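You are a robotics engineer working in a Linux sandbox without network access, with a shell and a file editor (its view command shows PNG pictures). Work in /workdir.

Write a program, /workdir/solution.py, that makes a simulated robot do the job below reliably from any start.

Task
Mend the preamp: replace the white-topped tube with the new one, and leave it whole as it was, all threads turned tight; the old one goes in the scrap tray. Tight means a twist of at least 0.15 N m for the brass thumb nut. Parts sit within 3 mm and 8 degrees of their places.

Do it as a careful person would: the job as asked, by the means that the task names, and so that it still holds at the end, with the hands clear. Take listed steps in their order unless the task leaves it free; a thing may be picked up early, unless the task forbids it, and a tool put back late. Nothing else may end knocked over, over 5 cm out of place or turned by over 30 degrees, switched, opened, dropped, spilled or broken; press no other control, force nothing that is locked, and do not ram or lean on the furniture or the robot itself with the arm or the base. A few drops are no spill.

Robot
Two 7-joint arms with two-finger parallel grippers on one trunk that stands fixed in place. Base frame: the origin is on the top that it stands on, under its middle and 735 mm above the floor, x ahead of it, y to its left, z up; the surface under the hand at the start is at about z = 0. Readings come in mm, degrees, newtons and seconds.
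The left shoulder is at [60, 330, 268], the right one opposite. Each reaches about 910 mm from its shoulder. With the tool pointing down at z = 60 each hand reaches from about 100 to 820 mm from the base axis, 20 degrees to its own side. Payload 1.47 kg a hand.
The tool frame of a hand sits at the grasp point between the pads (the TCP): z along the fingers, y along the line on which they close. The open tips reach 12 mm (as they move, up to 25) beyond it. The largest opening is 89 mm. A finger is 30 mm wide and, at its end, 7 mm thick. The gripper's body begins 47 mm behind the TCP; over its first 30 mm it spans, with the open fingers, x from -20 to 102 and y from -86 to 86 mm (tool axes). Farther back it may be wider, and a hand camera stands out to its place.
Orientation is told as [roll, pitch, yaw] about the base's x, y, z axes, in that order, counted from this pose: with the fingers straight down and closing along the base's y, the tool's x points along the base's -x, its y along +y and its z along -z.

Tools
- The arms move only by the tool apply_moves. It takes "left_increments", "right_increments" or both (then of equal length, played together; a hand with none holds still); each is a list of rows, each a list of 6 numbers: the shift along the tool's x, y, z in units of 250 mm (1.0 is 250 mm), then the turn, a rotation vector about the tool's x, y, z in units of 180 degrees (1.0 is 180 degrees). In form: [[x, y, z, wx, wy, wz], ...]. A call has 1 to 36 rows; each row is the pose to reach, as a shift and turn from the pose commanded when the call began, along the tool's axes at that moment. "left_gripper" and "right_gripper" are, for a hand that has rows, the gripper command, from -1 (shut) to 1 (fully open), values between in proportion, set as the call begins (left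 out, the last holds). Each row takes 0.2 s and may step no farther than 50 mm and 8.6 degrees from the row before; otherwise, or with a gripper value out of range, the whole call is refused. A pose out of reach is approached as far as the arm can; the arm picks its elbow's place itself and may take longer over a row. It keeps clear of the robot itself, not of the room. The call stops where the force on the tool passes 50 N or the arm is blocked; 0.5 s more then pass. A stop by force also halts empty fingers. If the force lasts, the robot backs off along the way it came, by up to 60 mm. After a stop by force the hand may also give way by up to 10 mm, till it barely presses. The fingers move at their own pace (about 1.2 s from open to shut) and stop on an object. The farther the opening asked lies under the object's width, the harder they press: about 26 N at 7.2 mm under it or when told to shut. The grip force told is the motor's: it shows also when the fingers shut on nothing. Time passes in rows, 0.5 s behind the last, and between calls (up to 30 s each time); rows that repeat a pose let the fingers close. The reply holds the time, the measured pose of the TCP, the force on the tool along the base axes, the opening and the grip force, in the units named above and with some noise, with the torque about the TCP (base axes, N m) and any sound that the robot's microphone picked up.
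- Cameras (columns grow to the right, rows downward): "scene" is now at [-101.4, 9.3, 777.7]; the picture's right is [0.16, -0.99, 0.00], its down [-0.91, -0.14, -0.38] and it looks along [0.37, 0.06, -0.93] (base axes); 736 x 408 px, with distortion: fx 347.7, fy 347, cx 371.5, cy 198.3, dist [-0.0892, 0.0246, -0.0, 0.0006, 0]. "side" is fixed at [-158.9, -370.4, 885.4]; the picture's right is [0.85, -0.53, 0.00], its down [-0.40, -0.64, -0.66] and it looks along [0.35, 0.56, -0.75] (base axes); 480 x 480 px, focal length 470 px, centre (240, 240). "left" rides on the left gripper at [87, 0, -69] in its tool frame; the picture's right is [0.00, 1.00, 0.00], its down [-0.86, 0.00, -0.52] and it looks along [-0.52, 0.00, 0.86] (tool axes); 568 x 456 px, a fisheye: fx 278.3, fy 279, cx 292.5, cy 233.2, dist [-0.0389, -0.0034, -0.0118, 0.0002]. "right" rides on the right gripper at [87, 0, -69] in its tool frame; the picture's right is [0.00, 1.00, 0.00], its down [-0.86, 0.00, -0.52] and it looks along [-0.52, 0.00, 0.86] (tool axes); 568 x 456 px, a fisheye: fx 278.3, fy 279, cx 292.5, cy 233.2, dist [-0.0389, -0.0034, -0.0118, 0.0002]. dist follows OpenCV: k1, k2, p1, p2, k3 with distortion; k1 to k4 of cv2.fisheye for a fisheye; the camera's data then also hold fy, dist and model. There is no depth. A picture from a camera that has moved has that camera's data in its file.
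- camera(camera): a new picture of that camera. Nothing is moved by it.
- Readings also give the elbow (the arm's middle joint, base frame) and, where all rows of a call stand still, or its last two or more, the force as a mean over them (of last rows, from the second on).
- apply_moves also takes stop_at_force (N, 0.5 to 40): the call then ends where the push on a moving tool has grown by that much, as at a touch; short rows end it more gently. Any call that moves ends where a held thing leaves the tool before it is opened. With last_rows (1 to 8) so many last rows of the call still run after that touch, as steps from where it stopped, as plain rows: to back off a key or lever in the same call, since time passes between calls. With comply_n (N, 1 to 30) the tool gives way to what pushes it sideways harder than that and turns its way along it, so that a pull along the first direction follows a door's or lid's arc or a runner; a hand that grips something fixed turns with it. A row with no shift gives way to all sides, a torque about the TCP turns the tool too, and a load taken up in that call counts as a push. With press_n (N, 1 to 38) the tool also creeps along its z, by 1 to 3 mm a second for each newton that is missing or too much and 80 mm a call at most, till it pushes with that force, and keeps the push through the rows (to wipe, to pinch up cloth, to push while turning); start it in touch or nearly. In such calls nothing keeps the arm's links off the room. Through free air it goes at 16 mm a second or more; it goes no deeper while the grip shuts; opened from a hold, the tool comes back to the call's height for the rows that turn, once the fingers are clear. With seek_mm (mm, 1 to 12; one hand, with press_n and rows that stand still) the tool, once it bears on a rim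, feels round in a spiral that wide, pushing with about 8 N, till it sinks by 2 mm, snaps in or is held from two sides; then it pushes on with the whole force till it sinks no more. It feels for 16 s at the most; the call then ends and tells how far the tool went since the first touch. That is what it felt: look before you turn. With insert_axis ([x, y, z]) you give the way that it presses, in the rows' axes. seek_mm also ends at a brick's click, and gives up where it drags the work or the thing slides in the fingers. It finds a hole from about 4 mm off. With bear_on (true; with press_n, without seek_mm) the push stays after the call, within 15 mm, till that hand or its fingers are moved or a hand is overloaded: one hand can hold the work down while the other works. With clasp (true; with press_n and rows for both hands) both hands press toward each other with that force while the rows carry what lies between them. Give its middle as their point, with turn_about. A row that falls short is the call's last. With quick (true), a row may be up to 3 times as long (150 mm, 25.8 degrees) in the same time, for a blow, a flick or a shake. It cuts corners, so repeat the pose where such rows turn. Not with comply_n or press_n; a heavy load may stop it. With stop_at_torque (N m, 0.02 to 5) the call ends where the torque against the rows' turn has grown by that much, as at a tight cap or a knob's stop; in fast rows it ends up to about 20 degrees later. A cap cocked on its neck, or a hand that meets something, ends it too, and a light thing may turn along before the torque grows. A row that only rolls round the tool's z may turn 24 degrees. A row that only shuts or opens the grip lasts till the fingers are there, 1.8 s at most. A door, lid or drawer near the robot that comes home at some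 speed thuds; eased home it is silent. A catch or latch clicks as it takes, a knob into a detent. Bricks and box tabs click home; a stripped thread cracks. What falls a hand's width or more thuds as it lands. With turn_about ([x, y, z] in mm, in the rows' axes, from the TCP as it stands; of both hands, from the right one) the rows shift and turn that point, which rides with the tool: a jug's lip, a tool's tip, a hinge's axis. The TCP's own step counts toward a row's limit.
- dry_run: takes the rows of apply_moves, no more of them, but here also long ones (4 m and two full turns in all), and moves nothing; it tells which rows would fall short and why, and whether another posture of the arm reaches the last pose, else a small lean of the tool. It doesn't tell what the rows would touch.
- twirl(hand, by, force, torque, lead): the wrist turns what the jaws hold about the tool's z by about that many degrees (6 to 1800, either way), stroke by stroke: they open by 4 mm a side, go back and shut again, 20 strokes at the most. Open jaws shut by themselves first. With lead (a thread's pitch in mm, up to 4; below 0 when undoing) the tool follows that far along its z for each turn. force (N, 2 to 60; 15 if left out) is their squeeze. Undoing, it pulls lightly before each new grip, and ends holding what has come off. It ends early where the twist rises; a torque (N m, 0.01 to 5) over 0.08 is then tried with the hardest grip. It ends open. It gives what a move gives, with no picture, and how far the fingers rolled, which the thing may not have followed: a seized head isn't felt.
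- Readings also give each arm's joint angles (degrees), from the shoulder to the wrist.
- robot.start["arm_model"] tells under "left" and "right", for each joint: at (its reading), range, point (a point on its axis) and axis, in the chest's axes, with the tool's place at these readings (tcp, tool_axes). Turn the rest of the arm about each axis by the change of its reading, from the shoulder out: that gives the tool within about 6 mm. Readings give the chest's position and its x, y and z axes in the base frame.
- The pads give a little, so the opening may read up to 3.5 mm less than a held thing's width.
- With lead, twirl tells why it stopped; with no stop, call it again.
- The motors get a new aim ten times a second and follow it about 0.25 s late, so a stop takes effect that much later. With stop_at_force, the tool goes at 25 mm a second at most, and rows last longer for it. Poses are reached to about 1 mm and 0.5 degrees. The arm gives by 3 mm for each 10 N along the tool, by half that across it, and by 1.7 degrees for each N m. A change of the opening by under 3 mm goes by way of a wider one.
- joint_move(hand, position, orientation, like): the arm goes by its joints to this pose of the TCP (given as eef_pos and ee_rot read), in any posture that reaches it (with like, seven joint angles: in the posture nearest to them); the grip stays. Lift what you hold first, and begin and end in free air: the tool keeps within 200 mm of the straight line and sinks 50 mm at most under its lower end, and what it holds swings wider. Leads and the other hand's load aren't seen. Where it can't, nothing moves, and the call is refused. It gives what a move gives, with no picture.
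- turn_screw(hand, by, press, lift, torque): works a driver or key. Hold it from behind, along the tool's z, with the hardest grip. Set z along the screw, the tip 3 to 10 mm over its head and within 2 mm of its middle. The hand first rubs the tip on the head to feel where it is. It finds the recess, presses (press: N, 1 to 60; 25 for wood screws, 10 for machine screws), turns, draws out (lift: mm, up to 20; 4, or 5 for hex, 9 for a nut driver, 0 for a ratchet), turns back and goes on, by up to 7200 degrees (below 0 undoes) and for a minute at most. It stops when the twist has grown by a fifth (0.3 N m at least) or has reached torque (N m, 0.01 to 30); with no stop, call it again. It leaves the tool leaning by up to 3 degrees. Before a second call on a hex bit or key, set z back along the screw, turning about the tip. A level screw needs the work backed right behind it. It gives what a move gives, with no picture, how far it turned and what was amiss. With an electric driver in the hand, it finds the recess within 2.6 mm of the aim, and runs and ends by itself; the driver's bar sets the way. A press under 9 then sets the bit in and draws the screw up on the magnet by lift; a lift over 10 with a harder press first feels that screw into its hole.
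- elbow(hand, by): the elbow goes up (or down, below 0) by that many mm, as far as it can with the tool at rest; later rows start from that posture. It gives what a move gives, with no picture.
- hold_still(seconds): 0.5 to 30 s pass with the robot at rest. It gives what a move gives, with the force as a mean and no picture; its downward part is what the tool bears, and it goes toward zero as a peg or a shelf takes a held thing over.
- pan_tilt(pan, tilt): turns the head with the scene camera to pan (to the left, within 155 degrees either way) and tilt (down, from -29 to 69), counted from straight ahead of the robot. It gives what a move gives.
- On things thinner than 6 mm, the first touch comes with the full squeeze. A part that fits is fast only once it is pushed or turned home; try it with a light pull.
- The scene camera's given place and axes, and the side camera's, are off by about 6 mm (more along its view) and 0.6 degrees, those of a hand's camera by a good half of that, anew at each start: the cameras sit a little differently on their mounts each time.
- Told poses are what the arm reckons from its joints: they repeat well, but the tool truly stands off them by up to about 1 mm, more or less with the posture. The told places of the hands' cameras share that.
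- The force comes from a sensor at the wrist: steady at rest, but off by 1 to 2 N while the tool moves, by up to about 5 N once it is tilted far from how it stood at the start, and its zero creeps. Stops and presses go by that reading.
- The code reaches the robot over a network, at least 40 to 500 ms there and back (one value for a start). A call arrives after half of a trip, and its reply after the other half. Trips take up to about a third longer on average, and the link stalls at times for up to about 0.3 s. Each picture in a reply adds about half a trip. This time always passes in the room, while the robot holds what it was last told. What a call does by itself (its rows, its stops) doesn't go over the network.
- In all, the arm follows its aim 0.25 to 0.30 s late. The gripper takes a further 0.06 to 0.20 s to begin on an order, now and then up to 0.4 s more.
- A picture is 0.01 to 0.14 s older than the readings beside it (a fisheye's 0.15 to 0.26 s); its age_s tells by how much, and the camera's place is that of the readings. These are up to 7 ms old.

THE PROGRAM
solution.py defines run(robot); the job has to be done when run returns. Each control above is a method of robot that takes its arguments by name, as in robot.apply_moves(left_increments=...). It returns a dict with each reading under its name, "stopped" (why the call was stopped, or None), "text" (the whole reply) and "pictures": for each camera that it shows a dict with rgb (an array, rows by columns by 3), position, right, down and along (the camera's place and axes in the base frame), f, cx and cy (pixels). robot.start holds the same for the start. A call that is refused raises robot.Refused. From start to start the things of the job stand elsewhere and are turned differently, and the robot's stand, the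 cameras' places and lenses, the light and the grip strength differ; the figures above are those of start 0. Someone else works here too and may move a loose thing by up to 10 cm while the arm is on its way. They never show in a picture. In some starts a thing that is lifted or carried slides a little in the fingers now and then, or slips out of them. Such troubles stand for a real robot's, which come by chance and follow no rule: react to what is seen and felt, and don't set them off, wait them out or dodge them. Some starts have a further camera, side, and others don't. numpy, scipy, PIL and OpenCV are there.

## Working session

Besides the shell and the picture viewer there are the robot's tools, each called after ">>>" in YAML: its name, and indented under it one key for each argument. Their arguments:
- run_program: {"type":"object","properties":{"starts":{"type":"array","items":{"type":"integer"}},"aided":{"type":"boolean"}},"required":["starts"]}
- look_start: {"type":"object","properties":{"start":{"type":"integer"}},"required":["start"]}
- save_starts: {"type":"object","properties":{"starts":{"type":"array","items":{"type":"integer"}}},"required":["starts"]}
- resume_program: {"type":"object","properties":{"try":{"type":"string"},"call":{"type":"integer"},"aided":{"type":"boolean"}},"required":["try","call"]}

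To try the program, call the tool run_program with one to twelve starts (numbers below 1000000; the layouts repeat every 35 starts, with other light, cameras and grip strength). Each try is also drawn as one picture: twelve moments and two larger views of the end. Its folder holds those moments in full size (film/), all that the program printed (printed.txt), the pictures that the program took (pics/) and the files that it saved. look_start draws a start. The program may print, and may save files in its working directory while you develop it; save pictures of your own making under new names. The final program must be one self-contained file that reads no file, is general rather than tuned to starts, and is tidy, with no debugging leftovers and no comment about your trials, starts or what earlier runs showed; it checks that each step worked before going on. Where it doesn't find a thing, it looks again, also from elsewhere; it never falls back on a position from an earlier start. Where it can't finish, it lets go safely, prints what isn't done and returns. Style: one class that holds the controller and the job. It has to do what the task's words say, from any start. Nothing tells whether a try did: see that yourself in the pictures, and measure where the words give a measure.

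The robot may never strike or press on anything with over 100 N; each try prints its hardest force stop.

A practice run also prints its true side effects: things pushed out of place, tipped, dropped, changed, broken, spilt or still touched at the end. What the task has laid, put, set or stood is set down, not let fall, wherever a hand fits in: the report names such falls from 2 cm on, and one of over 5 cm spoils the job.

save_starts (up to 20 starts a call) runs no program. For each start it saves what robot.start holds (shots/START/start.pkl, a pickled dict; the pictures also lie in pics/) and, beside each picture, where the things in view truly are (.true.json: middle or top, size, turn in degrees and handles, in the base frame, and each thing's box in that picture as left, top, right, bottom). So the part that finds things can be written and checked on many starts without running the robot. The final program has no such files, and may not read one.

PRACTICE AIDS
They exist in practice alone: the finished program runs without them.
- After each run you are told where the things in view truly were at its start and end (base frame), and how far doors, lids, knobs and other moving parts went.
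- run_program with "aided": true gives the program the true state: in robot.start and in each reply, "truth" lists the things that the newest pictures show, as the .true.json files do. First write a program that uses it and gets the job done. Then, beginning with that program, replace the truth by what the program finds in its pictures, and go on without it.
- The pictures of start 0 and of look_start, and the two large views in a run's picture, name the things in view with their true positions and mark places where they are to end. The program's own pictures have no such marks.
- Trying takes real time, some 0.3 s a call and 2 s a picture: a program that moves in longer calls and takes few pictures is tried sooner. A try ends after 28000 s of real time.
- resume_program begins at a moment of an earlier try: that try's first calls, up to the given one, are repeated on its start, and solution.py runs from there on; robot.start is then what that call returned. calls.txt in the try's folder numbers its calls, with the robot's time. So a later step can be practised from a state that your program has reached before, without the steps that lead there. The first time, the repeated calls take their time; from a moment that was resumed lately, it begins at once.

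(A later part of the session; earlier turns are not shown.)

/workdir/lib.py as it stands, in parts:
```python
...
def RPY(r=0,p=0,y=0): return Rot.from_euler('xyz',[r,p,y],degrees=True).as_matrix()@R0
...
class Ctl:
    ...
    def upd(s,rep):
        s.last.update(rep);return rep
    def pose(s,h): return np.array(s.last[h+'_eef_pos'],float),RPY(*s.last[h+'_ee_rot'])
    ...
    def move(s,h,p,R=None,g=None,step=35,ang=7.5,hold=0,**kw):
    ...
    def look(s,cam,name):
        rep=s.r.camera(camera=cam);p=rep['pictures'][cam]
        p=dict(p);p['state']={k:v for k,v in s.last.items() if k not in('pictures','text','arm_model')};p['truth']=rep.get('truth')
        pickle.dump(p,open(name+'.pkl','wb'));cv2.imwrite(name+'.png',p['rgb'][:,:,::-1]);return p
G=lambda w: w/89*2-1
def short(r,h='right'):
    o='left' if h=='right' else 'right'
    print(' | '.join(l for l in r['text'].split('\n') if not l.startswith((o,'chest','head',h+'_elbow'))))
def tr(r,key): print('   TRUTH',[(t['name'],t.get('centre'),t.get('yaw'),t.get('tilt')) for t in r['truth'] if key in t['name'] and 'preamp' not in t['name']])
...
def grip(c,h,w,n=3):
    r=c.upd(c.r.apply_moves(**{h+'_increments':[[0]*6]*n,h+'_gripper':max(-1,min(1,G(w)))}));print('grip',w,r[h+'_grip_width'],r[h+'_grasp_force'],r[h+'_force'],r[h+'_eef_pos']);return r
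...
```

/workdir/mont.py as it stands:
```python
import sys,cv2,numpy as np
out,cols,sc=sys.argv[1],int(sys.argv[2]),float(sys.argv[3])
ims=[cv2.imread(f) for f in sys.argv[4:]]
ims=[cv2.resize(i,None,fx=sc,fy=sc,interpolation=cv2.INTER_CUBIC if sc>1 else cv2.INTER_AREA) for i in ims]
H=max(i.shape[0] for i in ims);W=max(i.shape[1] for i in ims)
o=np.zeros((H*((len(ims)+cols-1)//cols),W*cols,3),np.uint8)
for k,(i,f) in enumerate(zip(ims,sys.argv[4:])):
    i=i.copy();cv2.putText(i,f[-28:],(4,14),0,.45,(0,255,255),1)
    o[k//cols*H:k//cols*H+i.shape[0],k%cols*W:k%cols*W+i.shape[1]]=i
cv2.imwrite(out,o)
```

>>> resume_program:
  try: "015_start0"
  call: 104
  aided: true

```text
start 0: the program ran to its end; ended at 674 s after 27 calls; force stops 0; side effects: preamp cage is still touched; picture: runs/016_start0/film.png
truly, at the start (base frame, mm): tube cage middle [195.0, 150.0, 81.0], turned -90.0 degrees; tube middle [195.0, 176.0, 77.0], turned -90.0 degrees; tube middle [87.0, 220.0, 37.0], turned 159.0 degrees; brass thumb nut middle [195.0, 218.0, 129.0], turned -90.0 degrees; brass thumb nut middle [195.0, 82.0, 129.0], turned -90.0 degrees; white-topped tube middle [195.0, 124.0, 77.0], turned -90.0 degrees; scrap tray top [229.0, -220.0, 4.0], turned -89.0 degrees; teal band t-shirt middle [405.0, 572.0, 36.0], its own corners (two of the hem, then the upper outer ends) [[326.0, 572.0, 2.0], [398.0, 583.0, 2.0], [452.0, 479.0, 1.0], [350.0, 655.0, 1.0]], the middle of its top edge [487.0, 559.0, 5.0], 19% lying open; preamp leaflet middle [511.0, 132.0, 133.0], turned -94.0 degrees; tube preamp middle [219.0, 150.0, 72.0], turned -90.0 degrees; preamp board middle [225.0, 150.0, 12.0], turned -90.0 degrees
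truly, at the end (base frame, mm): tube cage middle [194.0, 150.0, 81.0], turned -90.0 degrees; tube middle [195.0, 176.0, 77.0], turned -90.0 degrees; tube middle [87.0, 220.0, 37.0], turned 159.0 degrees; brass thumb nut middle [291.0, -10.0, 16.0], turned 157.0 degrees; brass thumb nut middle [291.0, -60.0, 16.0], turned -92.0 degrees; white-topped tube middle [194.0, 124.0, 77.0], turned -78.0 degrees; scrap tray top [229.0, -220.0, 4.0], turned -89.0 degrees; tube preamp middle [219.0, 150.0, 72.0], turned -90.0 degrees; preamp board middle [225.0, 150.0, 12.0], turned -90.0 degrees; preamp leaflet middle [511.0, 132.0, 133.0], turned -94.0 degrees; scrap tray middle [229.0, -220.0, 14.0], turned -89.0 degrees; desk synthesizer middle [260.0, 150.0, -305.0], turned -90.0 degrees; microphone foot middle [250.0, 410.0, -216.0], turned -90.0 degrees; microphone board middle [250.0, 410.0, -227.0], turned -90.0 degrees
0, 123.0, 77.0], -78.0, 0)]
[0.03, 0.0, 0.0]
grip 36 35.5 0.1 [0.2, 0.1, 0.1] [193.6, 122.4, 105.2]
move right [193.3 122.4 205. ] -> [193.6, 122.0, 204.8] [0.0, 0.0, 64.4] F [-0.5, 0.6, 0.0] w 35.5 0.0 stop None t 632.9
   TRUTH [('white-topped tube', [195.0, 124.0, 77.0], -78.0, 0)]
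move right [195 150 200] -> [194.8, 150.2, 200.5] [-0.2, 0.1, -0.4] F [-0.2, 0.4, 0.2] w 35.5 0.1 stop None t 635.9
move right [195 150 190] -> [195.6, 149.7, 189.3] [-0.1, 0.0, -89.7] F [0.1, -0.3, 0.3] w 35.5 0.1 stop None t 640.1
move right [187 -39 190] -> [186.7, -39.2, 188.8] [0.5, -0.1, -0.1] F [-0.1, -0.1, 0.2] w 80.3 0.1 stop None t 644.3
move right [187 -39  92] -> [186.7, -39.3, 92.8] [-0.4, -0.1, -0.2] F [0.1, 0.3, 0.0] w 80.3 0.1 stop None t 647.5
grip 0 55.9 25.8 [-0.6, -0.1, 1.0] [186.8, -39.5, 92.7]
   TRUTH [('tube cage', [187.0, -39.0, 51.0], 0.0, 0)]
move right [187 -39 240] -> [187.0, -39.5, 239.9] [0.1, 0.0, 0.3] F [-0.3, 0.2, -1.5] w 55.9 25.9 stop None t 654.2
   TRUTH [('tube cage', [187.0, -39.0, 198.0], 0.0, 1)]
move right [195 150 240] -> [195.5, 151.5, 239.9] [-0.2, 0.0, -90.0] F [0.2, 0.0, -1.5] w 55.9 25.9 stop None t 657.9
   TRUTH [('tube cage', [196.0, 153.0, 198.0], -90.0, 0)]
move right [196.5 151.  142. ] -> [196.7, 149.9, 141.7] [0.3, 0.1, -89.4] F [-0.4, 0.4, -1.2] w 55.9 26.1 stop None t 663.6
   TRUTH [('tube cage', [198.0, 151.0, 100.0], -89.0, 1)]
move right [196.5 151.  118. ] -> [196.4, 150.6, 138.0] [0.3, 0.1, -89.4] F [-0.4, 0.2, -1.3] w 55.9 25.5 stop stopped in row 4 (right hand): the force on the tool changed by as much as was asked; the commanded pose now lies on the row's line, as far along as the tool got t 666.3
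   TRUTH [('tube cage', [197.0, 152.0, 96.0], -89.0, 1)]
time: 672.9 | right_eef_pos: [193.6, 148.8, 122.6] | right_ee_rot: [0.0, 0.3, -90.1] | right_force: [0.0, 0.2, -0.7] | right_mean force: [-0.13, -0.71, 4.64] | right_moment: [0.14, -0.1, 0.01] | right_grip_width: 55.9 | right_grasp_force: 25.2 | right_joint angles: [80.5, 12.5, -6.3, 120.0, 2.0, 47.3, -16.9] | right joints allow a turn about the tool's z of: [200.0, -160.0] | the right tool went since the first touch: [-3.3, -3.1, -15.2] | stopped in row 10 (right hand): it sank and bears again, or is held from two sides; the commanded pose is now the measured one
   TRUTH [('tube cage', [194.0, 150.0, 81.0], -90.0, 0)]
[{'name': 'tube preamp', 'centre': [219.0, 150.0, 72.0], 'size': [210.0, 162.0, 126.0], 'yaw': -90.0, 'tilt': 0, 'foot_top_z': [9.0, 135.0]}]
```

```bash
cd /workdir; d=runs/016_start0; head -16 $d/printed.txt | cut -c1-200; python mont.py v/m.png 3 1 $d/g0.png $d/g1.png $d/g2.png $d/g5.png $d/g7.png $d/g8.png; tail -2 $d/calls.txt
```

```text
move right [193.3 122.4 109. ] -> [193.3, 122.3, 105.1] [0.0, -0.4, 44.8] F [-0.5, -0.2, -0.4] w 26.6 25.7 stop stopped in row 4 (right hand): the force on the tool changed by as much as was asked; th
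   TRUTH [('white-topped tube', [195.0, 123.0, 77.0], -98.0, 1)]
move right [193.3 122.4 105. ] -> [193.3, 122.3, 105.1] [0.0, -0.3, 44.8] F [-0.3, -0.2, 0.0] w 26.6 26.0 stop None t 620.5
move right [193.3 122.4 105. ] -> [193.5, 122.3, 105.1] [0.0, -0.3, 52.9] F [-0.1, 0.1, 0.1] w 26.6 25.9 stop None t 622.8
   TRUTH [('white-topped tube', [195.0, 123.0, 77.0], -90.0, 0)]
[-0.01, -0.03, 0.01]
move right [193.3 122.4 105. ] -> [193.9, 122.3, 105.3] [0.1, -0.1, 68.1] F [2.8, 1.2, -0.5] w 26.6 26.2 stop None t 625.4
   TRUTH [('white-topped tube', [195.0, 123.0, 77.0], -75.0, 0)]
[0.05, -0.15, -0.03]
move right [193.3 122.4 105. ] -> [193.6, 122.4, 105.3] [0.0, 0.1, 64.4] F [1.3, 0.0, 0.3] w 26.6 25.8 stop stopped in row 4 (right hand): the torque grew by the amount asked; the commanded pose is no
   TRUTH [('white-topped tube', [195.0, 123.0, 77.0], -78.0, 0)]
[0.03, 0.0, 0.0]
grip 36 35.5 0.1 [0.2, 0.1, 0.1] [193.6, 122.4, 105.2]
move right [193.3 122.4 205. ] -> [193.6, 122.0, 204.8] [0.0, 0.0, 64.4] F [-0.5, 0.6, 0.0] w 35.5 0.0 stop None t 632.9
   TRUTH [('white-topped tube', [195.0, 124.0, 77.0], -78.0, 0)]
move right [195 150 200] -> [194.8, 150.2, 200.5] [-0.2, 0.1, -0.4] F [-0.2, 0.4, 0.2] w 35.5 0.1 stop None t 635.9
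130 672.9 s apply_moves
131 673.4 s camera
```

View /workdir/v/m.png

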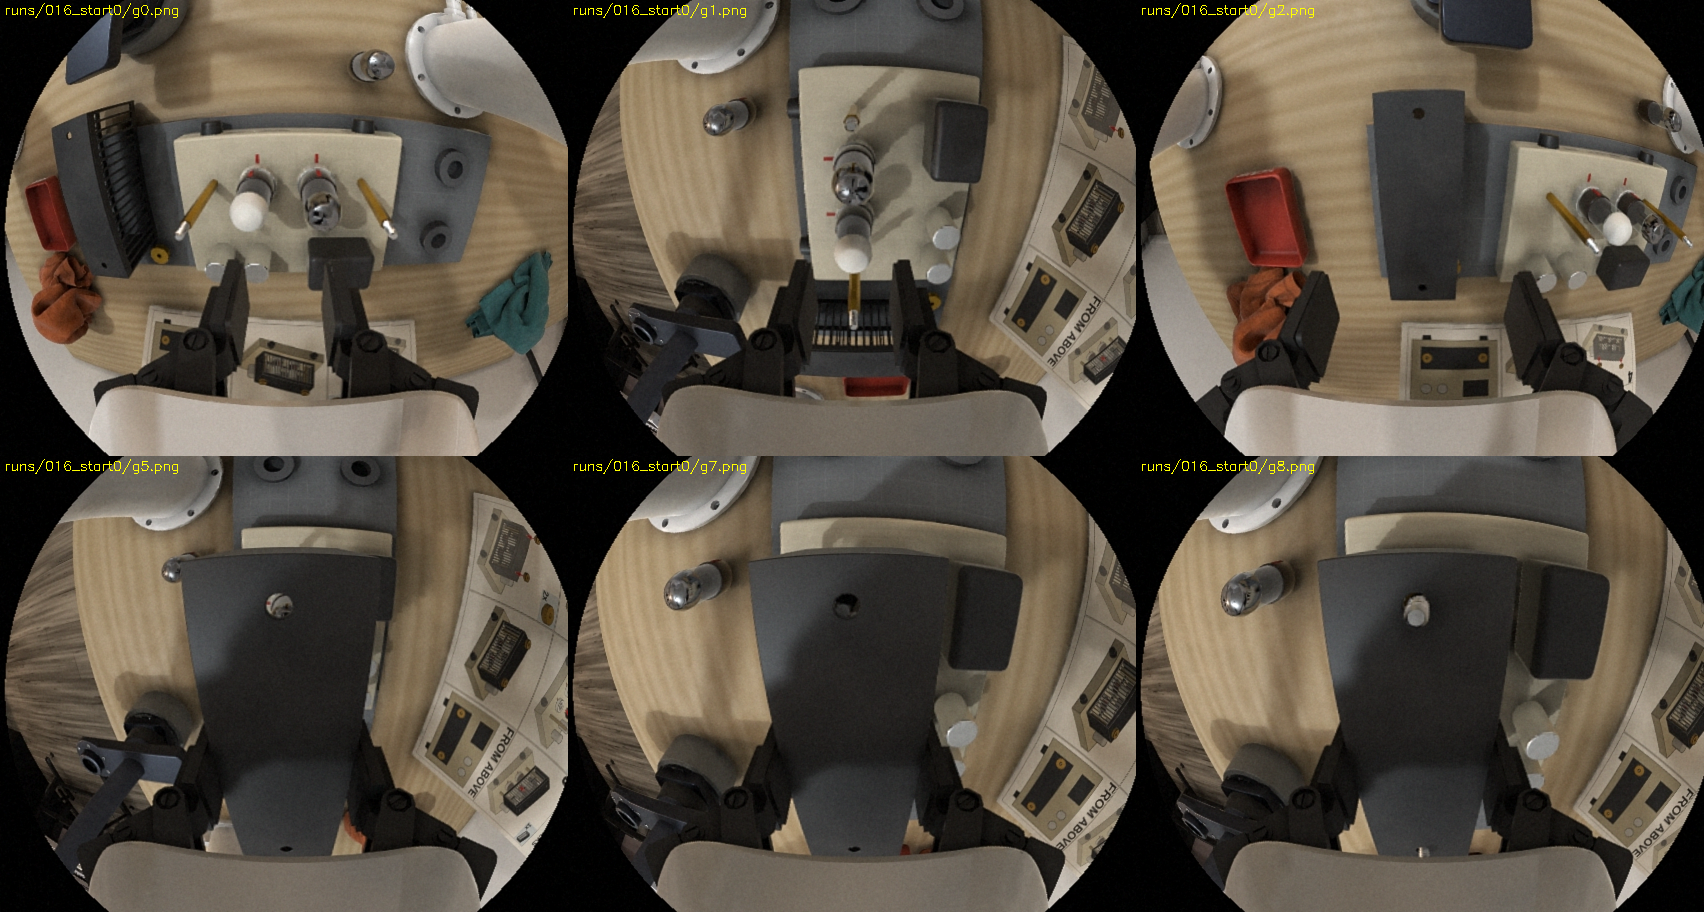

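```bash
cd /workdir; cat > solution.py <<'E'
import sys,os
sys.path.insert(0,'/workdir')
from lib import *
def run(robot):
    c=Ctl(robot)
    c.upd(robot.hold_still(seconds=0.5))
    grip(c,'right',75)
    c.move('right',[195,150,200])
    c.move('right',[291,-10,200],RPY(0,0,-90),g=G(45))
    c.move('right',[291,-10,80],RPY(0,0,-90));c.look('right','h0')
    c.move('right',[291,-10,36],RPY(0,0,-90),step=10);c.look('right','h1')
    r=grip(c,'right',0,5);tr(r,'nut');c.look('right','h2')
    c.move('right',[291,-10,190]);c.look('right','h3')
    r=c.move('right',[195,218,185]);tr(r,'nut');c.look('right','h4')
    r=c.move('right',[196,219,168],step=5);tr(r,'nut');c.look('right','h5')
    r=c.move('right',[196,219,150],step=2,stop_at_force=3);tr(r,'nut')
    r=c.upd(robot.apply_moves(right_increments=[[0]*6]*10,press_n=5,seek_mm=4));short(r);tr(r,'nut');c.look('right','h6')
    p,R=c.pose('right')
    for k in range(18):
        rows=[[0,0,0,0,0,15*(i+1)/180] for i in range(10)]
        r=c.upd(robot.apply_moves(right_increments=rows,press_n=4,stop_at_torque=.1))
        print(k,r['right_eef_pos'],r['right_ee_rot'],r['right_force'],r['right_moment'],r['stopped'],r['time'],[(t['centre'],t['yaw']) for t in r['truth'] if 'nut' in t['name'] and t['centre'][2]>100])
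        if r['stopped']: break
        robot.apply_moves(right_increments=[[0]*6],right_gripper=G(36))
        z=r['right_eef_pos'][2]
        y=r['right_ee_rot'][2]
        r=c.upd(robot.apply_moves(right_increments=[[0,0,0,0,0,-150/7*(i+1)/180] for i in range(7)]))
        r=c.upd(robot.apply_moves(right_increments=[[0]*6],right_gripper=-1))
    for k in range(8):
        r=c.upd(robot.apply_moves(right_increments=[[0,0,0,0,0,2/180]]*3))
        print(r['right_ee_rot'],r['right_force'],r['right_moment'],[(t['centre'],t['yaw']) for t in r['truth'] if 'nut' in t['name'] and t['centre'][2]>100 or t['name']=='tube preamp'])
        if abs(r['right_moment'][2])>.27: break
E
```

```text
(no output)
```

>>> resume_program:
  try: "016_start0"
  call: 131
  aided: true

```text
start 0: the program ran to its end; ended at 752 s after 40 calls; force stops 0; side effects: preamp cage is still touched; preamp nut0 is still touched; picture: runs/017_start0/film.png
truly, at the start (base frame, mm): tube cage middle [195.0, 150.0, 81.0], turned -90.0 degrees; tube middle [195.0, 176.0, 77.0], turned -90.0 degrees; tube middle [87.0, 220.0, 37.0], turned 159.0 degrees; brass thumb nut middle [195.0, 218.0, 129.0], turned -90.0 degrees; brass thumb nut middle [195.0, 82.0, 129.0], turned -90.0 degrees; white-topped tube middle [195.0, 124.0, 77.0], turned -90.0 degrees; scrap tray top [229.0, -220.0, 4.0], turned -89.0 degrees; teal band t-shirt middle [405.0, 572.0, 36.0], its own corners (two of the hem, then the upper outer ends) [[326.0, 572.0, 2.0], [398.0, 583.0, 2.0], [452.0, 479.0, 1.0], [350.0, 655.0, 1.0]], the middle of its top edge [487.0, 559.0, 5.0], 19% lying open; preamp leaflet middle [511.0, 132.0, 133.0], turned -94.0 degrees; tube preamp middle [219.0, 150.0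, 72.0], turned -90.0 degrees; preamp board middle [225.0, 150.0, 12.0], turned -90.0 degrees
truly, at the end (base frame, mm): tube cage middle [194.0, 151.0, 81.0], turned -90.0 degrees; tube middle [195.0, 176.0, 77.0], turned -90.0 degrees; tube middle [87.0, 220.0, 37.0], turned 159.0 degrees; brass thumb nut middle [195.0, 218.0, 134.0], turned 33.0 degrees; brass thumb nut middle [291.0, -60.0, 16.0], turned -92.0 degrees; white-topped tube middle [194.0, 124.0, 77.0], turned -78.0 degrees; scrap tray top [229.0, -220.0, 4.0], turned -89.0 degrees; tube preamp middle [219.0, 150.0, 72.0], turned -90.0 degrees; preamp board middle [225.0, 150.0, 12.0], turned -90.0 degrees; preamp leaflet middle [511.0, 132.0, 133.0], turned -94.0 degrees; teal band t-shirt middle [405.0, 572.0, 36.0], its own corners (two of the hem, then the upper outer ends) [[326.0, 572.0, 2.0], [398.0, 583.0, 2.0], [452.0, 479.0, 1.0], [350.0, 655.0, 1.0]], the middle of its top edge [487.0, 559.0, 5.0], 19% lying open; microphone foot middle [250.0, 410.0, -216.0], turned -90.0 degrees; microphone board middle [250.0, 410.0, -227.0], turned -90.0 degrees
 -> [196.4, 218.9, 161.8] [0.2, 0.1, -89.9] F [-0.2, -0.1, 0.3] w 23.3 26.2 stop stopped in row 6 (right hand): the force on the tool changed by as much as was asked; the commanded pose now lies on the row's line, as far along as the tool got t 701.5
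   TRUTH [('brass thumb nut', [197.0, 219.0, 141.0], 158.0, 0)]
time: 707.5 | right_eef_pos: [193.6, 217.4, 155.9] | right_ee_rot: [0.4, 0.1, -89.8] | right_force: [1.0, 0.3, 0.3] | right_mean force: [0.14, -0.65, 3.77] | right_moment: [-0.01, 0.02, 0.03] | right_grip_width: 23.3 | right_grasp_force: 25.8 | right_joint angles: [81.9, 21.6, -6.3, 101.1, 2.3, 57.2, -15.3] | right joints allow a turn about the tool's z of: [210.0, -40.0] | the right tool went since the first touch: [-2.8, -1.7, -5.9] | stopped in row 10 (right hand): it sank and bears again, or is held from two sides; the commanded pose is now the measured one
   TRUTH [('brass thumb nut', [194.0, 218.0, 135.0], 158.0, 0)]
0 [193.7, 217.2, 155.4] [-0.3, 0.2, 120.1] [0.0, -1.6, 3.5] [0.02, 0.03, 0.05] None 711.2 [([194.0, 218.0, 135.0], 8.0)]
1 [193.7, 217.5, 152.7] [-0.4, 0.0, 120.0] [-1.0, -1.5, 2.9] [-0.09, 0.04, 0.06] None 720.7 [([195.0, 218.0, 135.0], -142.0)]
2 [193.7, 217.6, 149.7] [-0.3, 0.2, 120.1] [-1.1, -1.7, 3.2] [-0.09, -0.03, 0.06] None 730.4 [([195.0, 218.0, 134.0], 68.0)]
3 [193.9, 217.8, 148.1] [0.4, 0.2, -108.8] [0.6, 1.0, 1.0] [-0.04, -0.03, 0.01] stopped in row 3 (right hand): the torque grew by the amount asked; the commanded pose is now the measured one 738.2 [([195.0, 218.0, 134.0], 49.0)]
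[0.5, 0.2, -110.9] [0.1, 0.5, 0.1] [-0.02, -0.04, 0.04] [([195.0, 218.0, 134.0], 46.0), ([219.0, 150.0, 72.0], -90.0)]
[0.5, 0.2, -112.9] [0.1, 0.6, -0.1] [-0.05, 0.03, 0.03] [([195.0, 218.0, 134.0], 45.0), ([219.0, 150.0, 72.0], -90.0)]
[0.5, 0.2, -114.7] [-0.1, 0.3, -0.2] [-0.01, 0.02, 0.04] [([195.0, 218.0, 134.0], 43.0), ([219.0, 150.0, 72.0], -90.0)]
[0.5, 0.2, -116.9] [-0.2, 0.2, -0.5] [0.01, 0.0, 0.05] [([195.0, 218.0, 134.0], 41.0), ([219.0, 150.0, 72.0], -90.0)]
[0.5, 0.2, -118.6] [-0.2, 0.5, -0.1] [-0.04, 0.0, 0.06] [([195.0, 218.0, 134.0], 39.0), ([219.0, 150.0, 72.0], -90.0)]
[0.5, 0.2, -120.6] [0.1, 0.1, -0.3] [0.01, 0.02, 0.06] [([195.0, 218.0, 134.0], 37.0), ([219.0, 150.0, 72.0], -90.0)]
[0.5, 0.2, -122.7] [-0.2, 0.5, 0.0] [-0.06, -0.04, 0.05] [([195.0, 218.0, 134.0], 35.0), ([219.0, 150.0, 72.0], -90.0)]
[0.5, 0.2, -124.8] [0.4, 0.5, -0.1] [-0.04, 0.07, 0.06] [([195.0, 218.0, 134.0], 33.0), ([219.0, 150.0, 72.0], -90.0)]
```

```bash
cd /workdir; d=runs/017_start0; head -34 $d/printed.txt | cut -c1-230 | tail -27
```

```text
move right [195 150 200] -> [195.4, 150.4, 200.3] [0.0, 0.7, -90.3] F [-0.3, -0.3, -0.4] w 74.4 0.0 stop None t 679.1
move right [291 -10 200] -> [290.9, -10.6, 199.7] [-0.1, -0.1, -90.0] F [-0.6, -0.3, -0.1] w 44.4 0.0 stop None t 681.4
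move right [291 -10  80] -> [291.2, -9.7, 80.3] [-0.1, -0.2, -90.0] F [-0.3, 0.4, 0.3] w 44.4 0.0 stop None t 683.3
move right [291 -10  36] -> [290.8, -9.4, 36.2] [0.4, 0.0, -90.0] F [-0.4, -0.1, 0.2] w 44.4 0.0 stop None t 686.1
grip 0 23.3 25.5 [-0.8, 0.2, 0.0] [290.7, -9.4, 36.1]
   TRUTH [('brass thumb nut', [292.0, -10.0, 16.0], 158.0, 0), ('brass thumb nut', [291.0, -60.0, 16.0], -92.0, 0)]
move right [291 -10 190] -> [291.6, -10.9, 190.1] [0.2, 0.1, -89.9] F [-0.3, 0.3, 0.0] w 23.3 25.9 stop None t 692.4
move right [195 218 185] -> [195.1, 218.5, 185.6] [0.2, 0.1, -89.9] F [-0.1, 0.6, 0.1] w 23.3 26.4 stop None t 695.8
   TRUTH [('brass thumb nut', [196.0, 219.0, 165.0], 158.0, 0), ('brass thumb nut', [291.0, -60.0, 16.0], -92.0, 0)]
move right [196 219 168] -> [196.2, 219.0, 167.1] [0.2, 0.1, -89.9] F [0.5, 0.0, -0.5] w 23.3 26.0 stop None t 698.4
   TRUTH [('brass thumb nut', [197.0, 219.0, 147.0], 158.0, 0)]
move right [196 219 150] -> [196.4, 218.9, 161.8] [0.2, 0.1, -89.9] F [-0.2, -0.1, 0.3] w 23.3 26.2 stop stopped in row 6 (right hand): the force on the tool changed by as much as was asked; the commanded pose now lies on the row'
   TRUTH [('brass thumb nut', [197.0, 219.0, 141.0], 158.0, 0)]
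time: 707.5 | right_eef_pos: [193.6, 217.4, 155.9] | right_ee_rot: [0.4, 0.1, -89.8] | right_force: [1.0, 0.3, 0.3] | right_mean force: [0.14, -0.65, 3.77] | right_moment: [-0.01, 0.02, 0.03] | right_grip_width: 23.3 | right_grasp
   TRUTH [('brass thumb nut', [194.0, 218.0, 135.0], 158.0, 0)]
0 [193.7, 217.2, 155.4] [-0.3, 0.2, 120.1] [0.0, -1.6, 3.5] [0.02, 0.03, 0.05] None 711.2 [([194.0, 218.0, 135.0], 8.0)]
1 [193.7, 217.5, 152.7] [-0.4, 0.0, 120.0] [-1.0, -1.5, 2.9] [-0.09, 0.04, 0.06] None 720.7 [([195.0, 218.0, 135.0], -142.0)]
2 [193.7, 217.6, 149.7] [-0.3, 0.2, 120.1] [-1.1, -1.7, 3.2] [-0.09, -0.03, 0.06] None 730.4 [([195.0, 218.0, 134.0], 68.0)]
3 [193.9, 217.8, 148.1] [0.4, 0.2, -108.8] [0.6, 1.0, 1.0] [-0.04, -0.03, 0.01] stopped in row 3 (right hand): the torque grew by the amount asked; the commanded pose is now the measured one 738.2 [([195.0, 218.0, 134.0], 49.0)]
[0.5, 0.2, -110.9] [0.1, 0.5, 0.1] [-0.02, -0.04, 0.04] [([195.0, 218.0, 134.0], 46.0), ([219.0, 150.0, 72.0], -90.0)]
[0.5, 0.2, -112.9] [0.1, 0.6, -0.1] [-0.05, 0.03, 0.03] [([195.0, 218.0, 134.0], 45.0), ([219.0, 150.0, 72.0], -90.0)]
[0.5, 0.2, -114.7] [-0.1, 0.3, -0.2] [-0.01, 0.02, 0.04] [([195.0, 218.0, 134.0], 43.0), ([219.0, 150.0, 72.0], -90.0)]
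[0.5, 0.2, -116.9] [-0.2, 0.2, -0.5] [0.01, 0.0, 0.05] [([195.0, 218.0, 134.0], 41.0), ([219.0, 150.0, 72.0], -90.0)]
[0.5, 0.2, -118.6] [-0.2, 0.5, -0.1] [-0.04, 0.0, 0.06] [([195.0, 218.0, 134.0], 39.0), ([219.0, 150.0, 72.0], -90.0)]
[0.5, 0.2, -120.6] [0.1, 0.1, -0.3] [0.01, 0.02, 0.06] [([195.0, 218.0, 134.0], 37.0), ([219.0, 150.0, 72.0], -90.0)]
[0.5, 0.2, -122.7] [-0.2, 0.5, 0.0] [-0.06, -0.04, 0.05] [([195.0, 218.0, 134.0], 35.0), ([219.0, 150.0, 72.0], -90.0)]
[0.5, 0.2, -124.8] [0.4, 0.5, -0.1] [-0.04, 0.07, 0.06] [([195.0, 218.0, 134.0], 33.0), ([219.0, 150.0, 72.0], -90.0)]
```

```bash
cd /workdir; sed -n 145,156p runs/017_start0/calls.txt; cat > solution.py <<'E'
import sys,os
sys.path.insert(0,'/workdir')
from lib import *
def run(robot):
    c=Ctl(robot)
    c.upd(robot.hold_still(seconds=0.5))
    p,R=c.pose('right');p=p.copy()
    def N(r): return [(t['centre'],t['yaw']) for t in r['truth'] if 'nut' in t['name'] and t['centre'][2]>100 or t['name']=='tube preamp']
    for k in range(22):
        rows=[[0,0,.375/250*(i+1)/9,0,0,15*(i+1)/180] for i in range(9)]
        r=c.upd(robot.apply_moves(right_increments=rows,stop_at_torque=.12))
        print(k,r['right_eef_pos'],r['right_ee_rot'],r['right_force'],r['right_moment'],r['right_grip_width'],bool(r['stopped']),r['time'],N(r))
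        if r['stopped']: break
        robot.apply_moves(right_increments=[[0]*6],right_gripper=G(34))
        r=c.upd(robot.apply_moves(right_increments=[[0,0,0,0,0,-135/6*(i+1)/180] for i in range(6)]))
        r=c.upd(robot.apply_moves(right_increments=[[0]*6],right_gripper=-1))
    for k in range(25):
        r=c.upd(robot.apply_moves(right_increments=[[0,0,0,0,0,2/180]]*3))
        print(r['right_ee_rot'],r['right_force'],r['right_moment'],r['right_grip_width'],N(r))
        if abs(r['right_moment'][2])>.3: break
    print(r['text'])
E
```

```text
145 696.4 s camera
146 698.4 s apply_moves
147 699.0 s camera
148 701.5 s apply_moves
149 707.5 s apply_moves
150 708.0 s camera
151 711.2 s apply_moves
152 713.2 s apply_moves
153 715.7 s apply_moves
154 717.6 s apply_moves
155 720.7 s apply_moves
156 722.7 s apply_moves
```

>>> resume_program:
  try: "017_start0"
  call: 150
  aided: true

```text
start 0: the program ran to its end; ended at 873 s after 76 calls; force stops 0; side effects: preamp nut0 is still touched; picture: runs/018_start0/film.png
truly, at the start (base frame, mm): tube cage middle [195.0, 150.0, 81.0], turned -90.0 degrees; tube middle [195.0, 176.0, 77.0], turned -90.0 degrees; tube middle [87.0, 220.0, 37.0], turned 159.0 degrees; brass thumb nut middle [195.0, 218.0, 129.0], turned -90.0 degrees; brass thumb nut middle [195.0, 82.0, 129.0], turned -90.0 degrees; white-topped tube middle [195.0, 124.0, 77.0], turned -90.0 degrees; scrap tray top [229.0, -220.0, 4.0], turned -89.0 degrees; teal band t-shirt middle [405.0, 572.0, 36.0], its own corners (two of the hem, then the upper outer ends) [[326.0, 572.0, 2.0], [398.0, 583.0, 2.0], [452.0, 479.0, 1.0], [350.0, 655.0, 1.0]], the middle of its top edge [487.0, 559.0, 5.0], 19% lying open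; preamp leaflet middle [511.0, 132.0, 133.0], turned -94.0 degrees; tube preamp middle [219.0, 150.0, 72.0], turned -90.0 degrees; preamp board middle [225.0, 150.0, 12.0], turned -90.0 degrees
truly, at the end (base frame, mm): tube cage middle [194.0, 151.0, 81.0], turned -90.0 degrees; tube middle [195.0, 176.0, 77.0], turned -90.0 degrees; tube middle [87.0, 220.0, 37.0], turned 159.0 degrees; brass thumb nut middle [195.0, 218.0, 129.0], turned 129.0 degrees; brass thumb nut middle [291.0, -60.0, 16.0], turned -92.0 degrees; white-topped tube middle [194.0, 124.0, 77.0], turned -78.0 degrees; scrap tray top [229.0, -220.0, 4.0], turned -89.0 degrees; tube preamp middle [219.0, 150.0, 72.0], turned -90.0 degrees; preamp board middle [225.0, 150.0, 12.0], turned -90.0 degrees; preamp leaflet middle [511.0, 132.0, 133.0], turned -94.0 degrees; teal band t-shirt middle [405.0, 572.0, 36.0], its own corners (two of the hem, then the upper outer ends) [[326.0, 572.0, 2.0], [398.0, 583.0, 2.0], [452.0, 479.0, 1.0], [350.0, 655.0, 1.0]], the middle of its top edge [487.0, 559.0, 5.0], 19% lying open; microphone foot middle [250.0, 410.0, -216.0], turned -90.0 degrees; microphone board middle [250.0, 410.0, -227.0], turned -90.0 degrees
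.08, -0.06, 0.01] 23.3 False 839.2 [([195.0, 218.0, 130.0], -67.0), ([219.0, 150.0, 72.0], -90.0)]
15 [194.2, 217.1, 149.8] [0.0, 0.3, 134.8] [-0.2, -2.4, 0.7] [-0.22, -0.05, 0.07] 23.3 False 848.2 [([195.0, 218.0, 129.0], 158.0), ([219.0, 150.0, 72.0], -90.0)]
16 [194.0, 217.2, 149.5] [0.4, 0.1, -100.2] [-0.7, -0.3, 0.4] [-0.03, -0.06, -0.05] 23.3 True 855.3 [([195.0, 218.0, 129.0], 147.0), ([219.0, 150.0, 72.0], -90.0)]
[0.5, 0.1, -101.8] [-0.3, 0.1, 0.0] [-0.02, -0.06, 0.14] 23.3 [([195.0, 218.0, 129.0], 146.0), ([219.0, 150.0, 72.0], -90.0)]
[0.5, 0.1, -103.8] [-0.4, 0.2, -0.2] [0.01, -0.02, 0.09] 23.3 [([195.0, 218.0, 129.0], 144.0), ([219.0, 150.0, 72.0], -90.0)]
[0.5, 0.0, -105.7] [0.2, 0.5, -0.6] [0.0, 0.01, 0.13] 23.3 [([195.0, 218.0, 129.0], 142.0), ([219.0, 150.0, 72.0], -90.0)]
[0.5, 0.1, -107.6] [0.0, 0.1, -0.1] [0.02, 0.02, 0.12] 23.3 [([195.0, 218.0, 129.0], 140.0), ([219.0, 150.0, 72.0], -90.0)]
[0.5, 0.0, -109.8] [-0.2, 0.1, -0.3] [-0.08, 0.07, 0.22] 23.3 [([195.0, 218.0, 129.0], 138.0), ([219.0, 150.0, 72.0], -90.0)]
[0.5, 0.0, -111.6] [0.0, 0.5, -0.1] [0.02, 0.01, 0.17] 23.3 [([195.0, 218.0, 129.0], 136.0), ([219.0, 150.0, 72.0], -90.0)]
[0.5, 0.0, -113.6] [0.0, 0.3, 0.0] [0.02, 0.01, 0.24] 23.3 [([195.0, 218.0, 129.0], 134.0), ([219.0, 150.0, 72.0], -90.0)]
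[0.3, 0.2, -115.6] [-0.3, -0.2, -0.1] [0.02, 0.01, 0.27] 23.3 [([195.0, 218.0, 129.0], 133.0), ([219.0, 150.0, 72.0], -90.0)]
[0.3, 0.2, -117.4] [-0.4, -0.4, -0.1] [0.04, 0.01, 0.26] 23.3 [([195.0, 218.0, 129.0], 131.0), ([219.0, 150.0, 72.0], -90.0)]
[0.3, 0.2, -119.6] [0.1, 0.2, 0.1] [0.0, 0.02, 0.33] 23.3 [([195.0, 218.0, 129.0], 129.0), ([219.0, 150.0, 72.0], -90.0)]
time: 872.6
left_eef_pos: [-467.9, 577.5, 160.5]
left_ee_rot: [0.0, 0.1, -25.1]
left_force: [-0.6, -0.7, 0.2]
left_mean force: [-0.61, -0.69, 0.14]
left_moment: [0.09, -0.06, 0.0]
left_grip_width: 88.8
left_grasp_force: 0.1
left_joint angles: [-150.6, 25.1, -5.1, 94.9, 2.6, 60.0, -1.7]
left_elbow: [-92.1, 410.1, 510.9]
right_eef_pos: [194.0, 217.2, 149.4]
right_ee_rot: [0.3, 0.2, -119.6]
right_force: [0.1, 0.2, 0.1]
right_mean force: [0.06, 0.35, -0.03]
right_moment: [0.0, 0.02, 0.33]
right_grip_width: 23.3
right_grasp_force: 25.4
right_joint angles: [82.3, 22.1, -6.8, 101.4, 2.6, 56.6, 14.2]
right_elbow: [87.1, -174.1, 520.0]
right joints allow a turn about the tool's z of: [170.0, -200.0]
chest position: [0.1, -0.0, 267.9]
chest axes: [[1.0, 0.0, 0.0], [0.0, 1.0, 0.0], [0.0, 0.0, 1.0]]
head pan, tilt: [20.0, 68.8]
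```

```bash
cd /workdir; d=runs/018_start0; head -16 $d/printed.txt | cut -c1-150; tail -2 $d/calls.txt
```

```text
0 [193.9, 217.2, 155.6] [-0.2, 0.0, 135.1] [0.0, 0.8, 0.1] [-0.15, 0.01, 0.02] 23.3 False 712.6 [([194.0, 218.0, 135.0], 23.0), ([219.0, 150.0, 72.0],
1 [193.7, 217.1, 155.0] [-0.2, 0.3, 135.0] [-0.3, 1.1, -0.2] [-0.05, 0.14, 0.03] 23.3 False 721.3 [([194.0, 218.0, 135.0], -112.0), ([219.0, 150.0, 72
2 [194.1, 217.0, 154.2] [-0.1, 0.4, 134.9] [-0.3, -2.6, 1.1] [-0.03, -0.01, 0.05] 23.3 False 730.5 [([194.0, 218.0, 134.0], 113.0), ([219.0, 150.0, 72
3 [193.9, 216.9, 154.7] [-0.2, 0.2, 134.9] [-0.1, 0.6, 0.0] [-0.18, -0.02, 0.03] 23.3 False 738.9 [([194.0, 218.0, 134.0], -23.0), ([219.0, 150.0, 72.
4 [193.4, 217.3, 154.2] [-0.2, 0.2, 135.0] [-0.4, 1.0, -0.1] [-0.12, 0.16, 0.03] 23.3 False 747.8 [([194.0, 218.0, 134.0], -158.0), ([219.0, 150.0, 72
5 [193.7, 217.3, 153.9] [-0.2, 0.2, 135.1] [-0.1, 0.8, 0.1] [-0.01, 0.0, 0.05] 23.3 False 756.5 [([194.0, 218.0, 133.0], 67.0), ([219.0, 150.0, 72.0],
6 [193.8, 216.8, 152.9] [-0.3, 0.1, 135.0] [-0.3, 0.8, 0.1] [-0.16, -0.02, 0.03] 23.3 False 766.9 [([194.0, 218.0, 133.0], -67.0), ([219.0, 150.0, 72.
7 [194.2, 216.8, 152.8] [-0.2, 0.2, 134.8] [-0.2, -2.5, 1.4] [-0.31, 0.13, 0.02] 23.3 False 775.6 [([194.0, 218.0, 132.0], 157.0), ([219.0, 150.0, 72.
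8 [194.3, 216.9, 151.9] [-0.1, 0.3, 134.9] [-0.4, -2.0, 0.8] [-0.32, 0.03, 0.06] 23.3 False 785.1 [([195.0, 218.0, 132.0], 23.0), ([219.0, 150.0, 72.0
9 [194.1, 216.9, 152.0] [-0.1, 0.3, 135.1] [0.1, -2.4, 0.1] [-0.03, 0.02, 0.01] 23.3 False 793.5 [([195.0, 218.0, 132.0], -112.0), ([219.0, 150.0, 72.
10 [194.1, 217.0, 151.9] [-0.1, 0.3, 135.0] [-0.1, 0.2, -0.2] [-0.13, -0.03, 0.01] 23.3 False 802.3 [([194.0, 218.0, 131.0], 113.0), ([219.0, 150.0, 7
11 [193.9, 217.1, 151.4] [-0.2, 0.2, 134.9] [-0.5, 0.5, -0.4] [-0.04, 0.0, 0.02] 23.3 False 811.5 [([194.0, 218.0, 131.0], -23.0), ([219.0, 150.0, 72.
12 [193.9, 217.2, 151.1] [-0.2, 0.1, 135.1] [-0.5, 0.7, -0.4] [0.0, 0.01, 0.05] 23.3 False 820.4 [([195.0, 218.0, 131.0], -157.0), ([219.0, 150.0, 72.
13 [193.8, 217.4, 150.3] [-0.2, 0.2, 135.2] [-0.2, -0.4, 0.0] [0.03, 0.02, 0.06] 23.3 False 829.4 [([195.0, 218.0, 130.0], 68.0), ([219.0, 150.0, 72.0
14 [194.1, 217.0, 149.5] [-0.2, 0.1, 135.1] [-0.8, 0.0, 0.5] [-0.08, -0.06, 0.01] 23.3 False 839.2 [([195.0, 218.0, 130.0], -67.0), ([219.0, 150.0, 72
15 [194.2, 217.1, 149.8] [0.0, 0.3, 134.8] [-0.2, -2.4, 0.7] [-0.22, -0.05, 0.07] 23.3 False 848.2 [([195.0, 218.0, 129.0], 158.0), ([219.0, 150.0, 72
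225 871.0 s apply_moves
226 872.6 s apply_moves
```

```bash
cd /workdir; python - <<'E'
from lib import *
for s in (0,13,10):
    m=pickle.load(open(f'shots/{s}/start.pkl','rb'))['arm_model']
    for n in ['L0','L1','L2','L3','N0','N2']:
        try: p=pickle.load(open(f'runs/014_start{s}/{n}.pkl','rb'))['state']
        except: continue
        print(s,n,p['left_eef_pos'],p['left_ee_rot'],p['left_joint angles'],p['left_elbow'],p.get("left joints allow a turn about the tool's z of"))
E
head -12 runs/014_start13/printed.txt | cut -c1-330
```

```text
0 L0 [324.2, 349.8, 289.8] [0.3, -0.1, -0.2] [-46.3, -51.2, 28.5, 141.7, 21.6, 85.9, 150.8] [-59.9, 169.2, 488.0] [360.0, -90.0]
0 L1 [294.6, 480.5, 289.7] [0.0, 0.2, 90.1] [-128.2, -85.5, 42.2, 134.1, 49.6, 118.6, 175.2] [266.1, 125.1, 330.2] [360.0, -30.0]
0 L2 [280.0, 457.1, 290.0] [-0.1, 0.1, 124.4] [-166.8, -111.6, 20.5, 130.6, 48.6, 154.3, 175.3] [346.9, 282.1, 205.9] [360.0, 0.0]
0 L3 [279.7, 457.4, 289.9] [0.0, 0.2, 124.5] [-166.9, -111.5, 20.7, 130.6, 48.6, 154.3, 175.3] [347.1, 282.2, 206.9] [360.0, 0.0]
0 N0 [-468.3, 576.4, 160.4] [-0.1, 0.0, -25.0] [-151.9, 25.0, -3.6, 95.0, 1.7, 60.0, -1.1] [-93.1, 408.0, 510.8] [360.0, 0.0]
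0 N2 [-468.2, 576.4, 160.4] [-0.1, 0.0, -25.0] [-151.9, 25.0, -3.6, 95.0, 1.7, 60.0, -1.1] [-93.1, 408.0, 510.8] [360.0, 0.0]
13 L0 [374.8, 400.5, 290.3] [0.1, -0.2, 0.0] [-65.7, -42.8, 39.0, 133.8, 25.5, 82.5, 141.6] [19.9, 161.8, 510.9] [360.0, -90.0]
13 L1 [345.7, 529.7, 289.4] [0.1, 0.1, 90.1] [-140.4, -85.3, 47.8, 123.7, 59.1, 120.8, 175.5] [308.1, 176.0, 327.0] [360.0, -10.0]
13 L2 [336.1, 516.4, 289.3] [0.2, 0.0, 110.2] [-171.8, -109.8, 24.6, 121.4, 67.8, 155.0, 175.4] [352.0, 310.0, 213.0] [360.0, 0.0]
13 L3 [336.1, 516.2, 289.3] [0.2, 0.0, 110.2] [-171.8, -109.8, 24.6, 121.4, 67.8, 155.0, 175.4] [352.1, 309.9, 213.9] [360.0, 0.0]
13 N0 [336.1, 516.2, 289.3] [0.2, 0.0, 110.2] [-171.8, -109.8, 24.6, 121.4, 67.8, 155.0, 175.4] [352.1, 309.9, 213.9] [360.0, 0.0]
13 N2 [329.0, 490.7, 272.4] [0.2, 0.0, 110.2] [-167.2, -113.5, 24.7, 126.6, 64.9, 155.0, 175.3] [345.0, 287.9, 195.1] [360.0, 0.0]
10 L0 [374.7, 449.7, 289.6] [0.1, 0.2, -0.1] [-52.0, -31.1, 24.9, 132.6, 12.7, 76.5, 146.6] [8.8, 228.7, 544.1] [360.0, -90.0]
10 L1 [345.2, 580.8, 290.2] [-0.2, -0.2, 90.0] [-144.2, -77.1, 53.3, 119.8, 58.6, 113.0, 175.2] [311.0, 201.0, 364.1] [360.0, -10.0]
10 L2 [334.7, 567.5, 290.0] [0.1, 0.1, 108.3] [-175.3, -106.6, 29.5, 117.9, 73.5, 150.6, 175.1] [355.2, 331.9, 228.0] [360.0, 0.0]
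10 L3 [334.0, 566.5, 289.9] [0.0, 0.2, 108.8] [-175.2, -106.6, 29.4, 118.1, 73.3, 150.7, 175.4] [354.9, 331.0, 228.0] [360.0, 0.0]
10 N0 [333.0, 566.1, 290.1] [0.0, 0.2, 108.8] [-175.2, -106.6, 29.5, 118.2, 73.1, 150.7, 175.2] [354.9, 331.0, 228.0] [360.0, 0.0]
10 N2 [329.9, 571.1, 270.0] [0.1, 0.2, 109.3] [-175.4, -110.1, 30.6, 121.1, 75.3, 150.7, 175.7] [352.1, 333.0, 209.9] [360.0, 0.0]
move right [ 300 -100  330] -> [300.0, -100.1, 329.5] [0.1, -0.1, 0.0] F [0.1, 0.1, 0.4] w 88.8 0.1 stop None t 1.9
move left [375. 400. 290.] -> [374.8, 400.5, 290.3] [0.1, -0.2, 0.0] F [0.4, -0.1, -0.4] w 88.8 0.0 stop None t 3.3
move left [345. 530. 290.] -> [345.7, 529.7, 289.4] [0.1, 0.1, 90.1] F [-0.2, -0.1, -0.3] w 88.8 0.0 stop None t 6.6
move left [305. 470. 290.] -> [336.1, 516.4, 289.3] [0.2, 0.0, 110.2] F [0.2, -0.3, 0.1] w 88.8 0.0 stop None t 8.1
move left [355. 390. 290.] -> [336.1, 516.2, 289.3] [0.2, 0.0, 110.2] F [-0.1, 0.1, 0.0] w 88.8 0.1 stop None t 9.1
move left [289.9 337.  170. ] -> [336.1, 516.2, 289.3] [0.2, 0.0, 110.2] F [0.2, -0.1, 0.2] w 88.8 0.1 stop None t 10.0
move left [289.9 337.  170. ] -> [336.1, 516.2, 289.3] [0.2, 0.0, 110.2] F [0.1, 0.0, 0.2] w 88.8 0.0 stop None t 10.9
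move left [289.9 337.  170. ] -> [329.0, 490.7, 272.4] [0.2, 0.0, 110.2] F [-0.2, 0.2, 0.0] w 88.8 0.1 stop None t 12.1
move left [289.9 337.  300. ] -> [325.3, 480.3, 276.0] [-0.2, 0.2, 110.4] F [0.1, 0.4, -0.3] w 88.8 0.1 stop stopped in row 2 (left hand): the arm was blocked; the commanded pose is now the measured one t 13.1
time: 17.5 | left_eef_pos: [-468.4, 576.0, 160.3] | left_ee_rot: [0.0, -0.1, -25.1] | left_force: [0.0, 0.0, 0.0] | left_moment: [0.0, 0.01, 0.02] | left_grip_width: 88.8 | left_grasp_force: 0.0 | left_joint angles: [-152.8, 25.1, -2.6, 94.9, 1.3, 60.1, -0.9] | the left upper arm leant on something, up to 8 N | stops so far: 1
move right [255. 140. 260.] -> [254.8, 140.6, 260.1] [-0.1, 0.0, 0.0] F [0.1, -0.1, 0.4] w 88.8 0.0 stop None t 19.9
move right [285. 190. 210.] -> [284.9, 190.0, 209.9] [-0.2, -0.2, 40.0] F [0.2, 0.1, 0.1] w 88.8 0.0 stop None t 21.8
```

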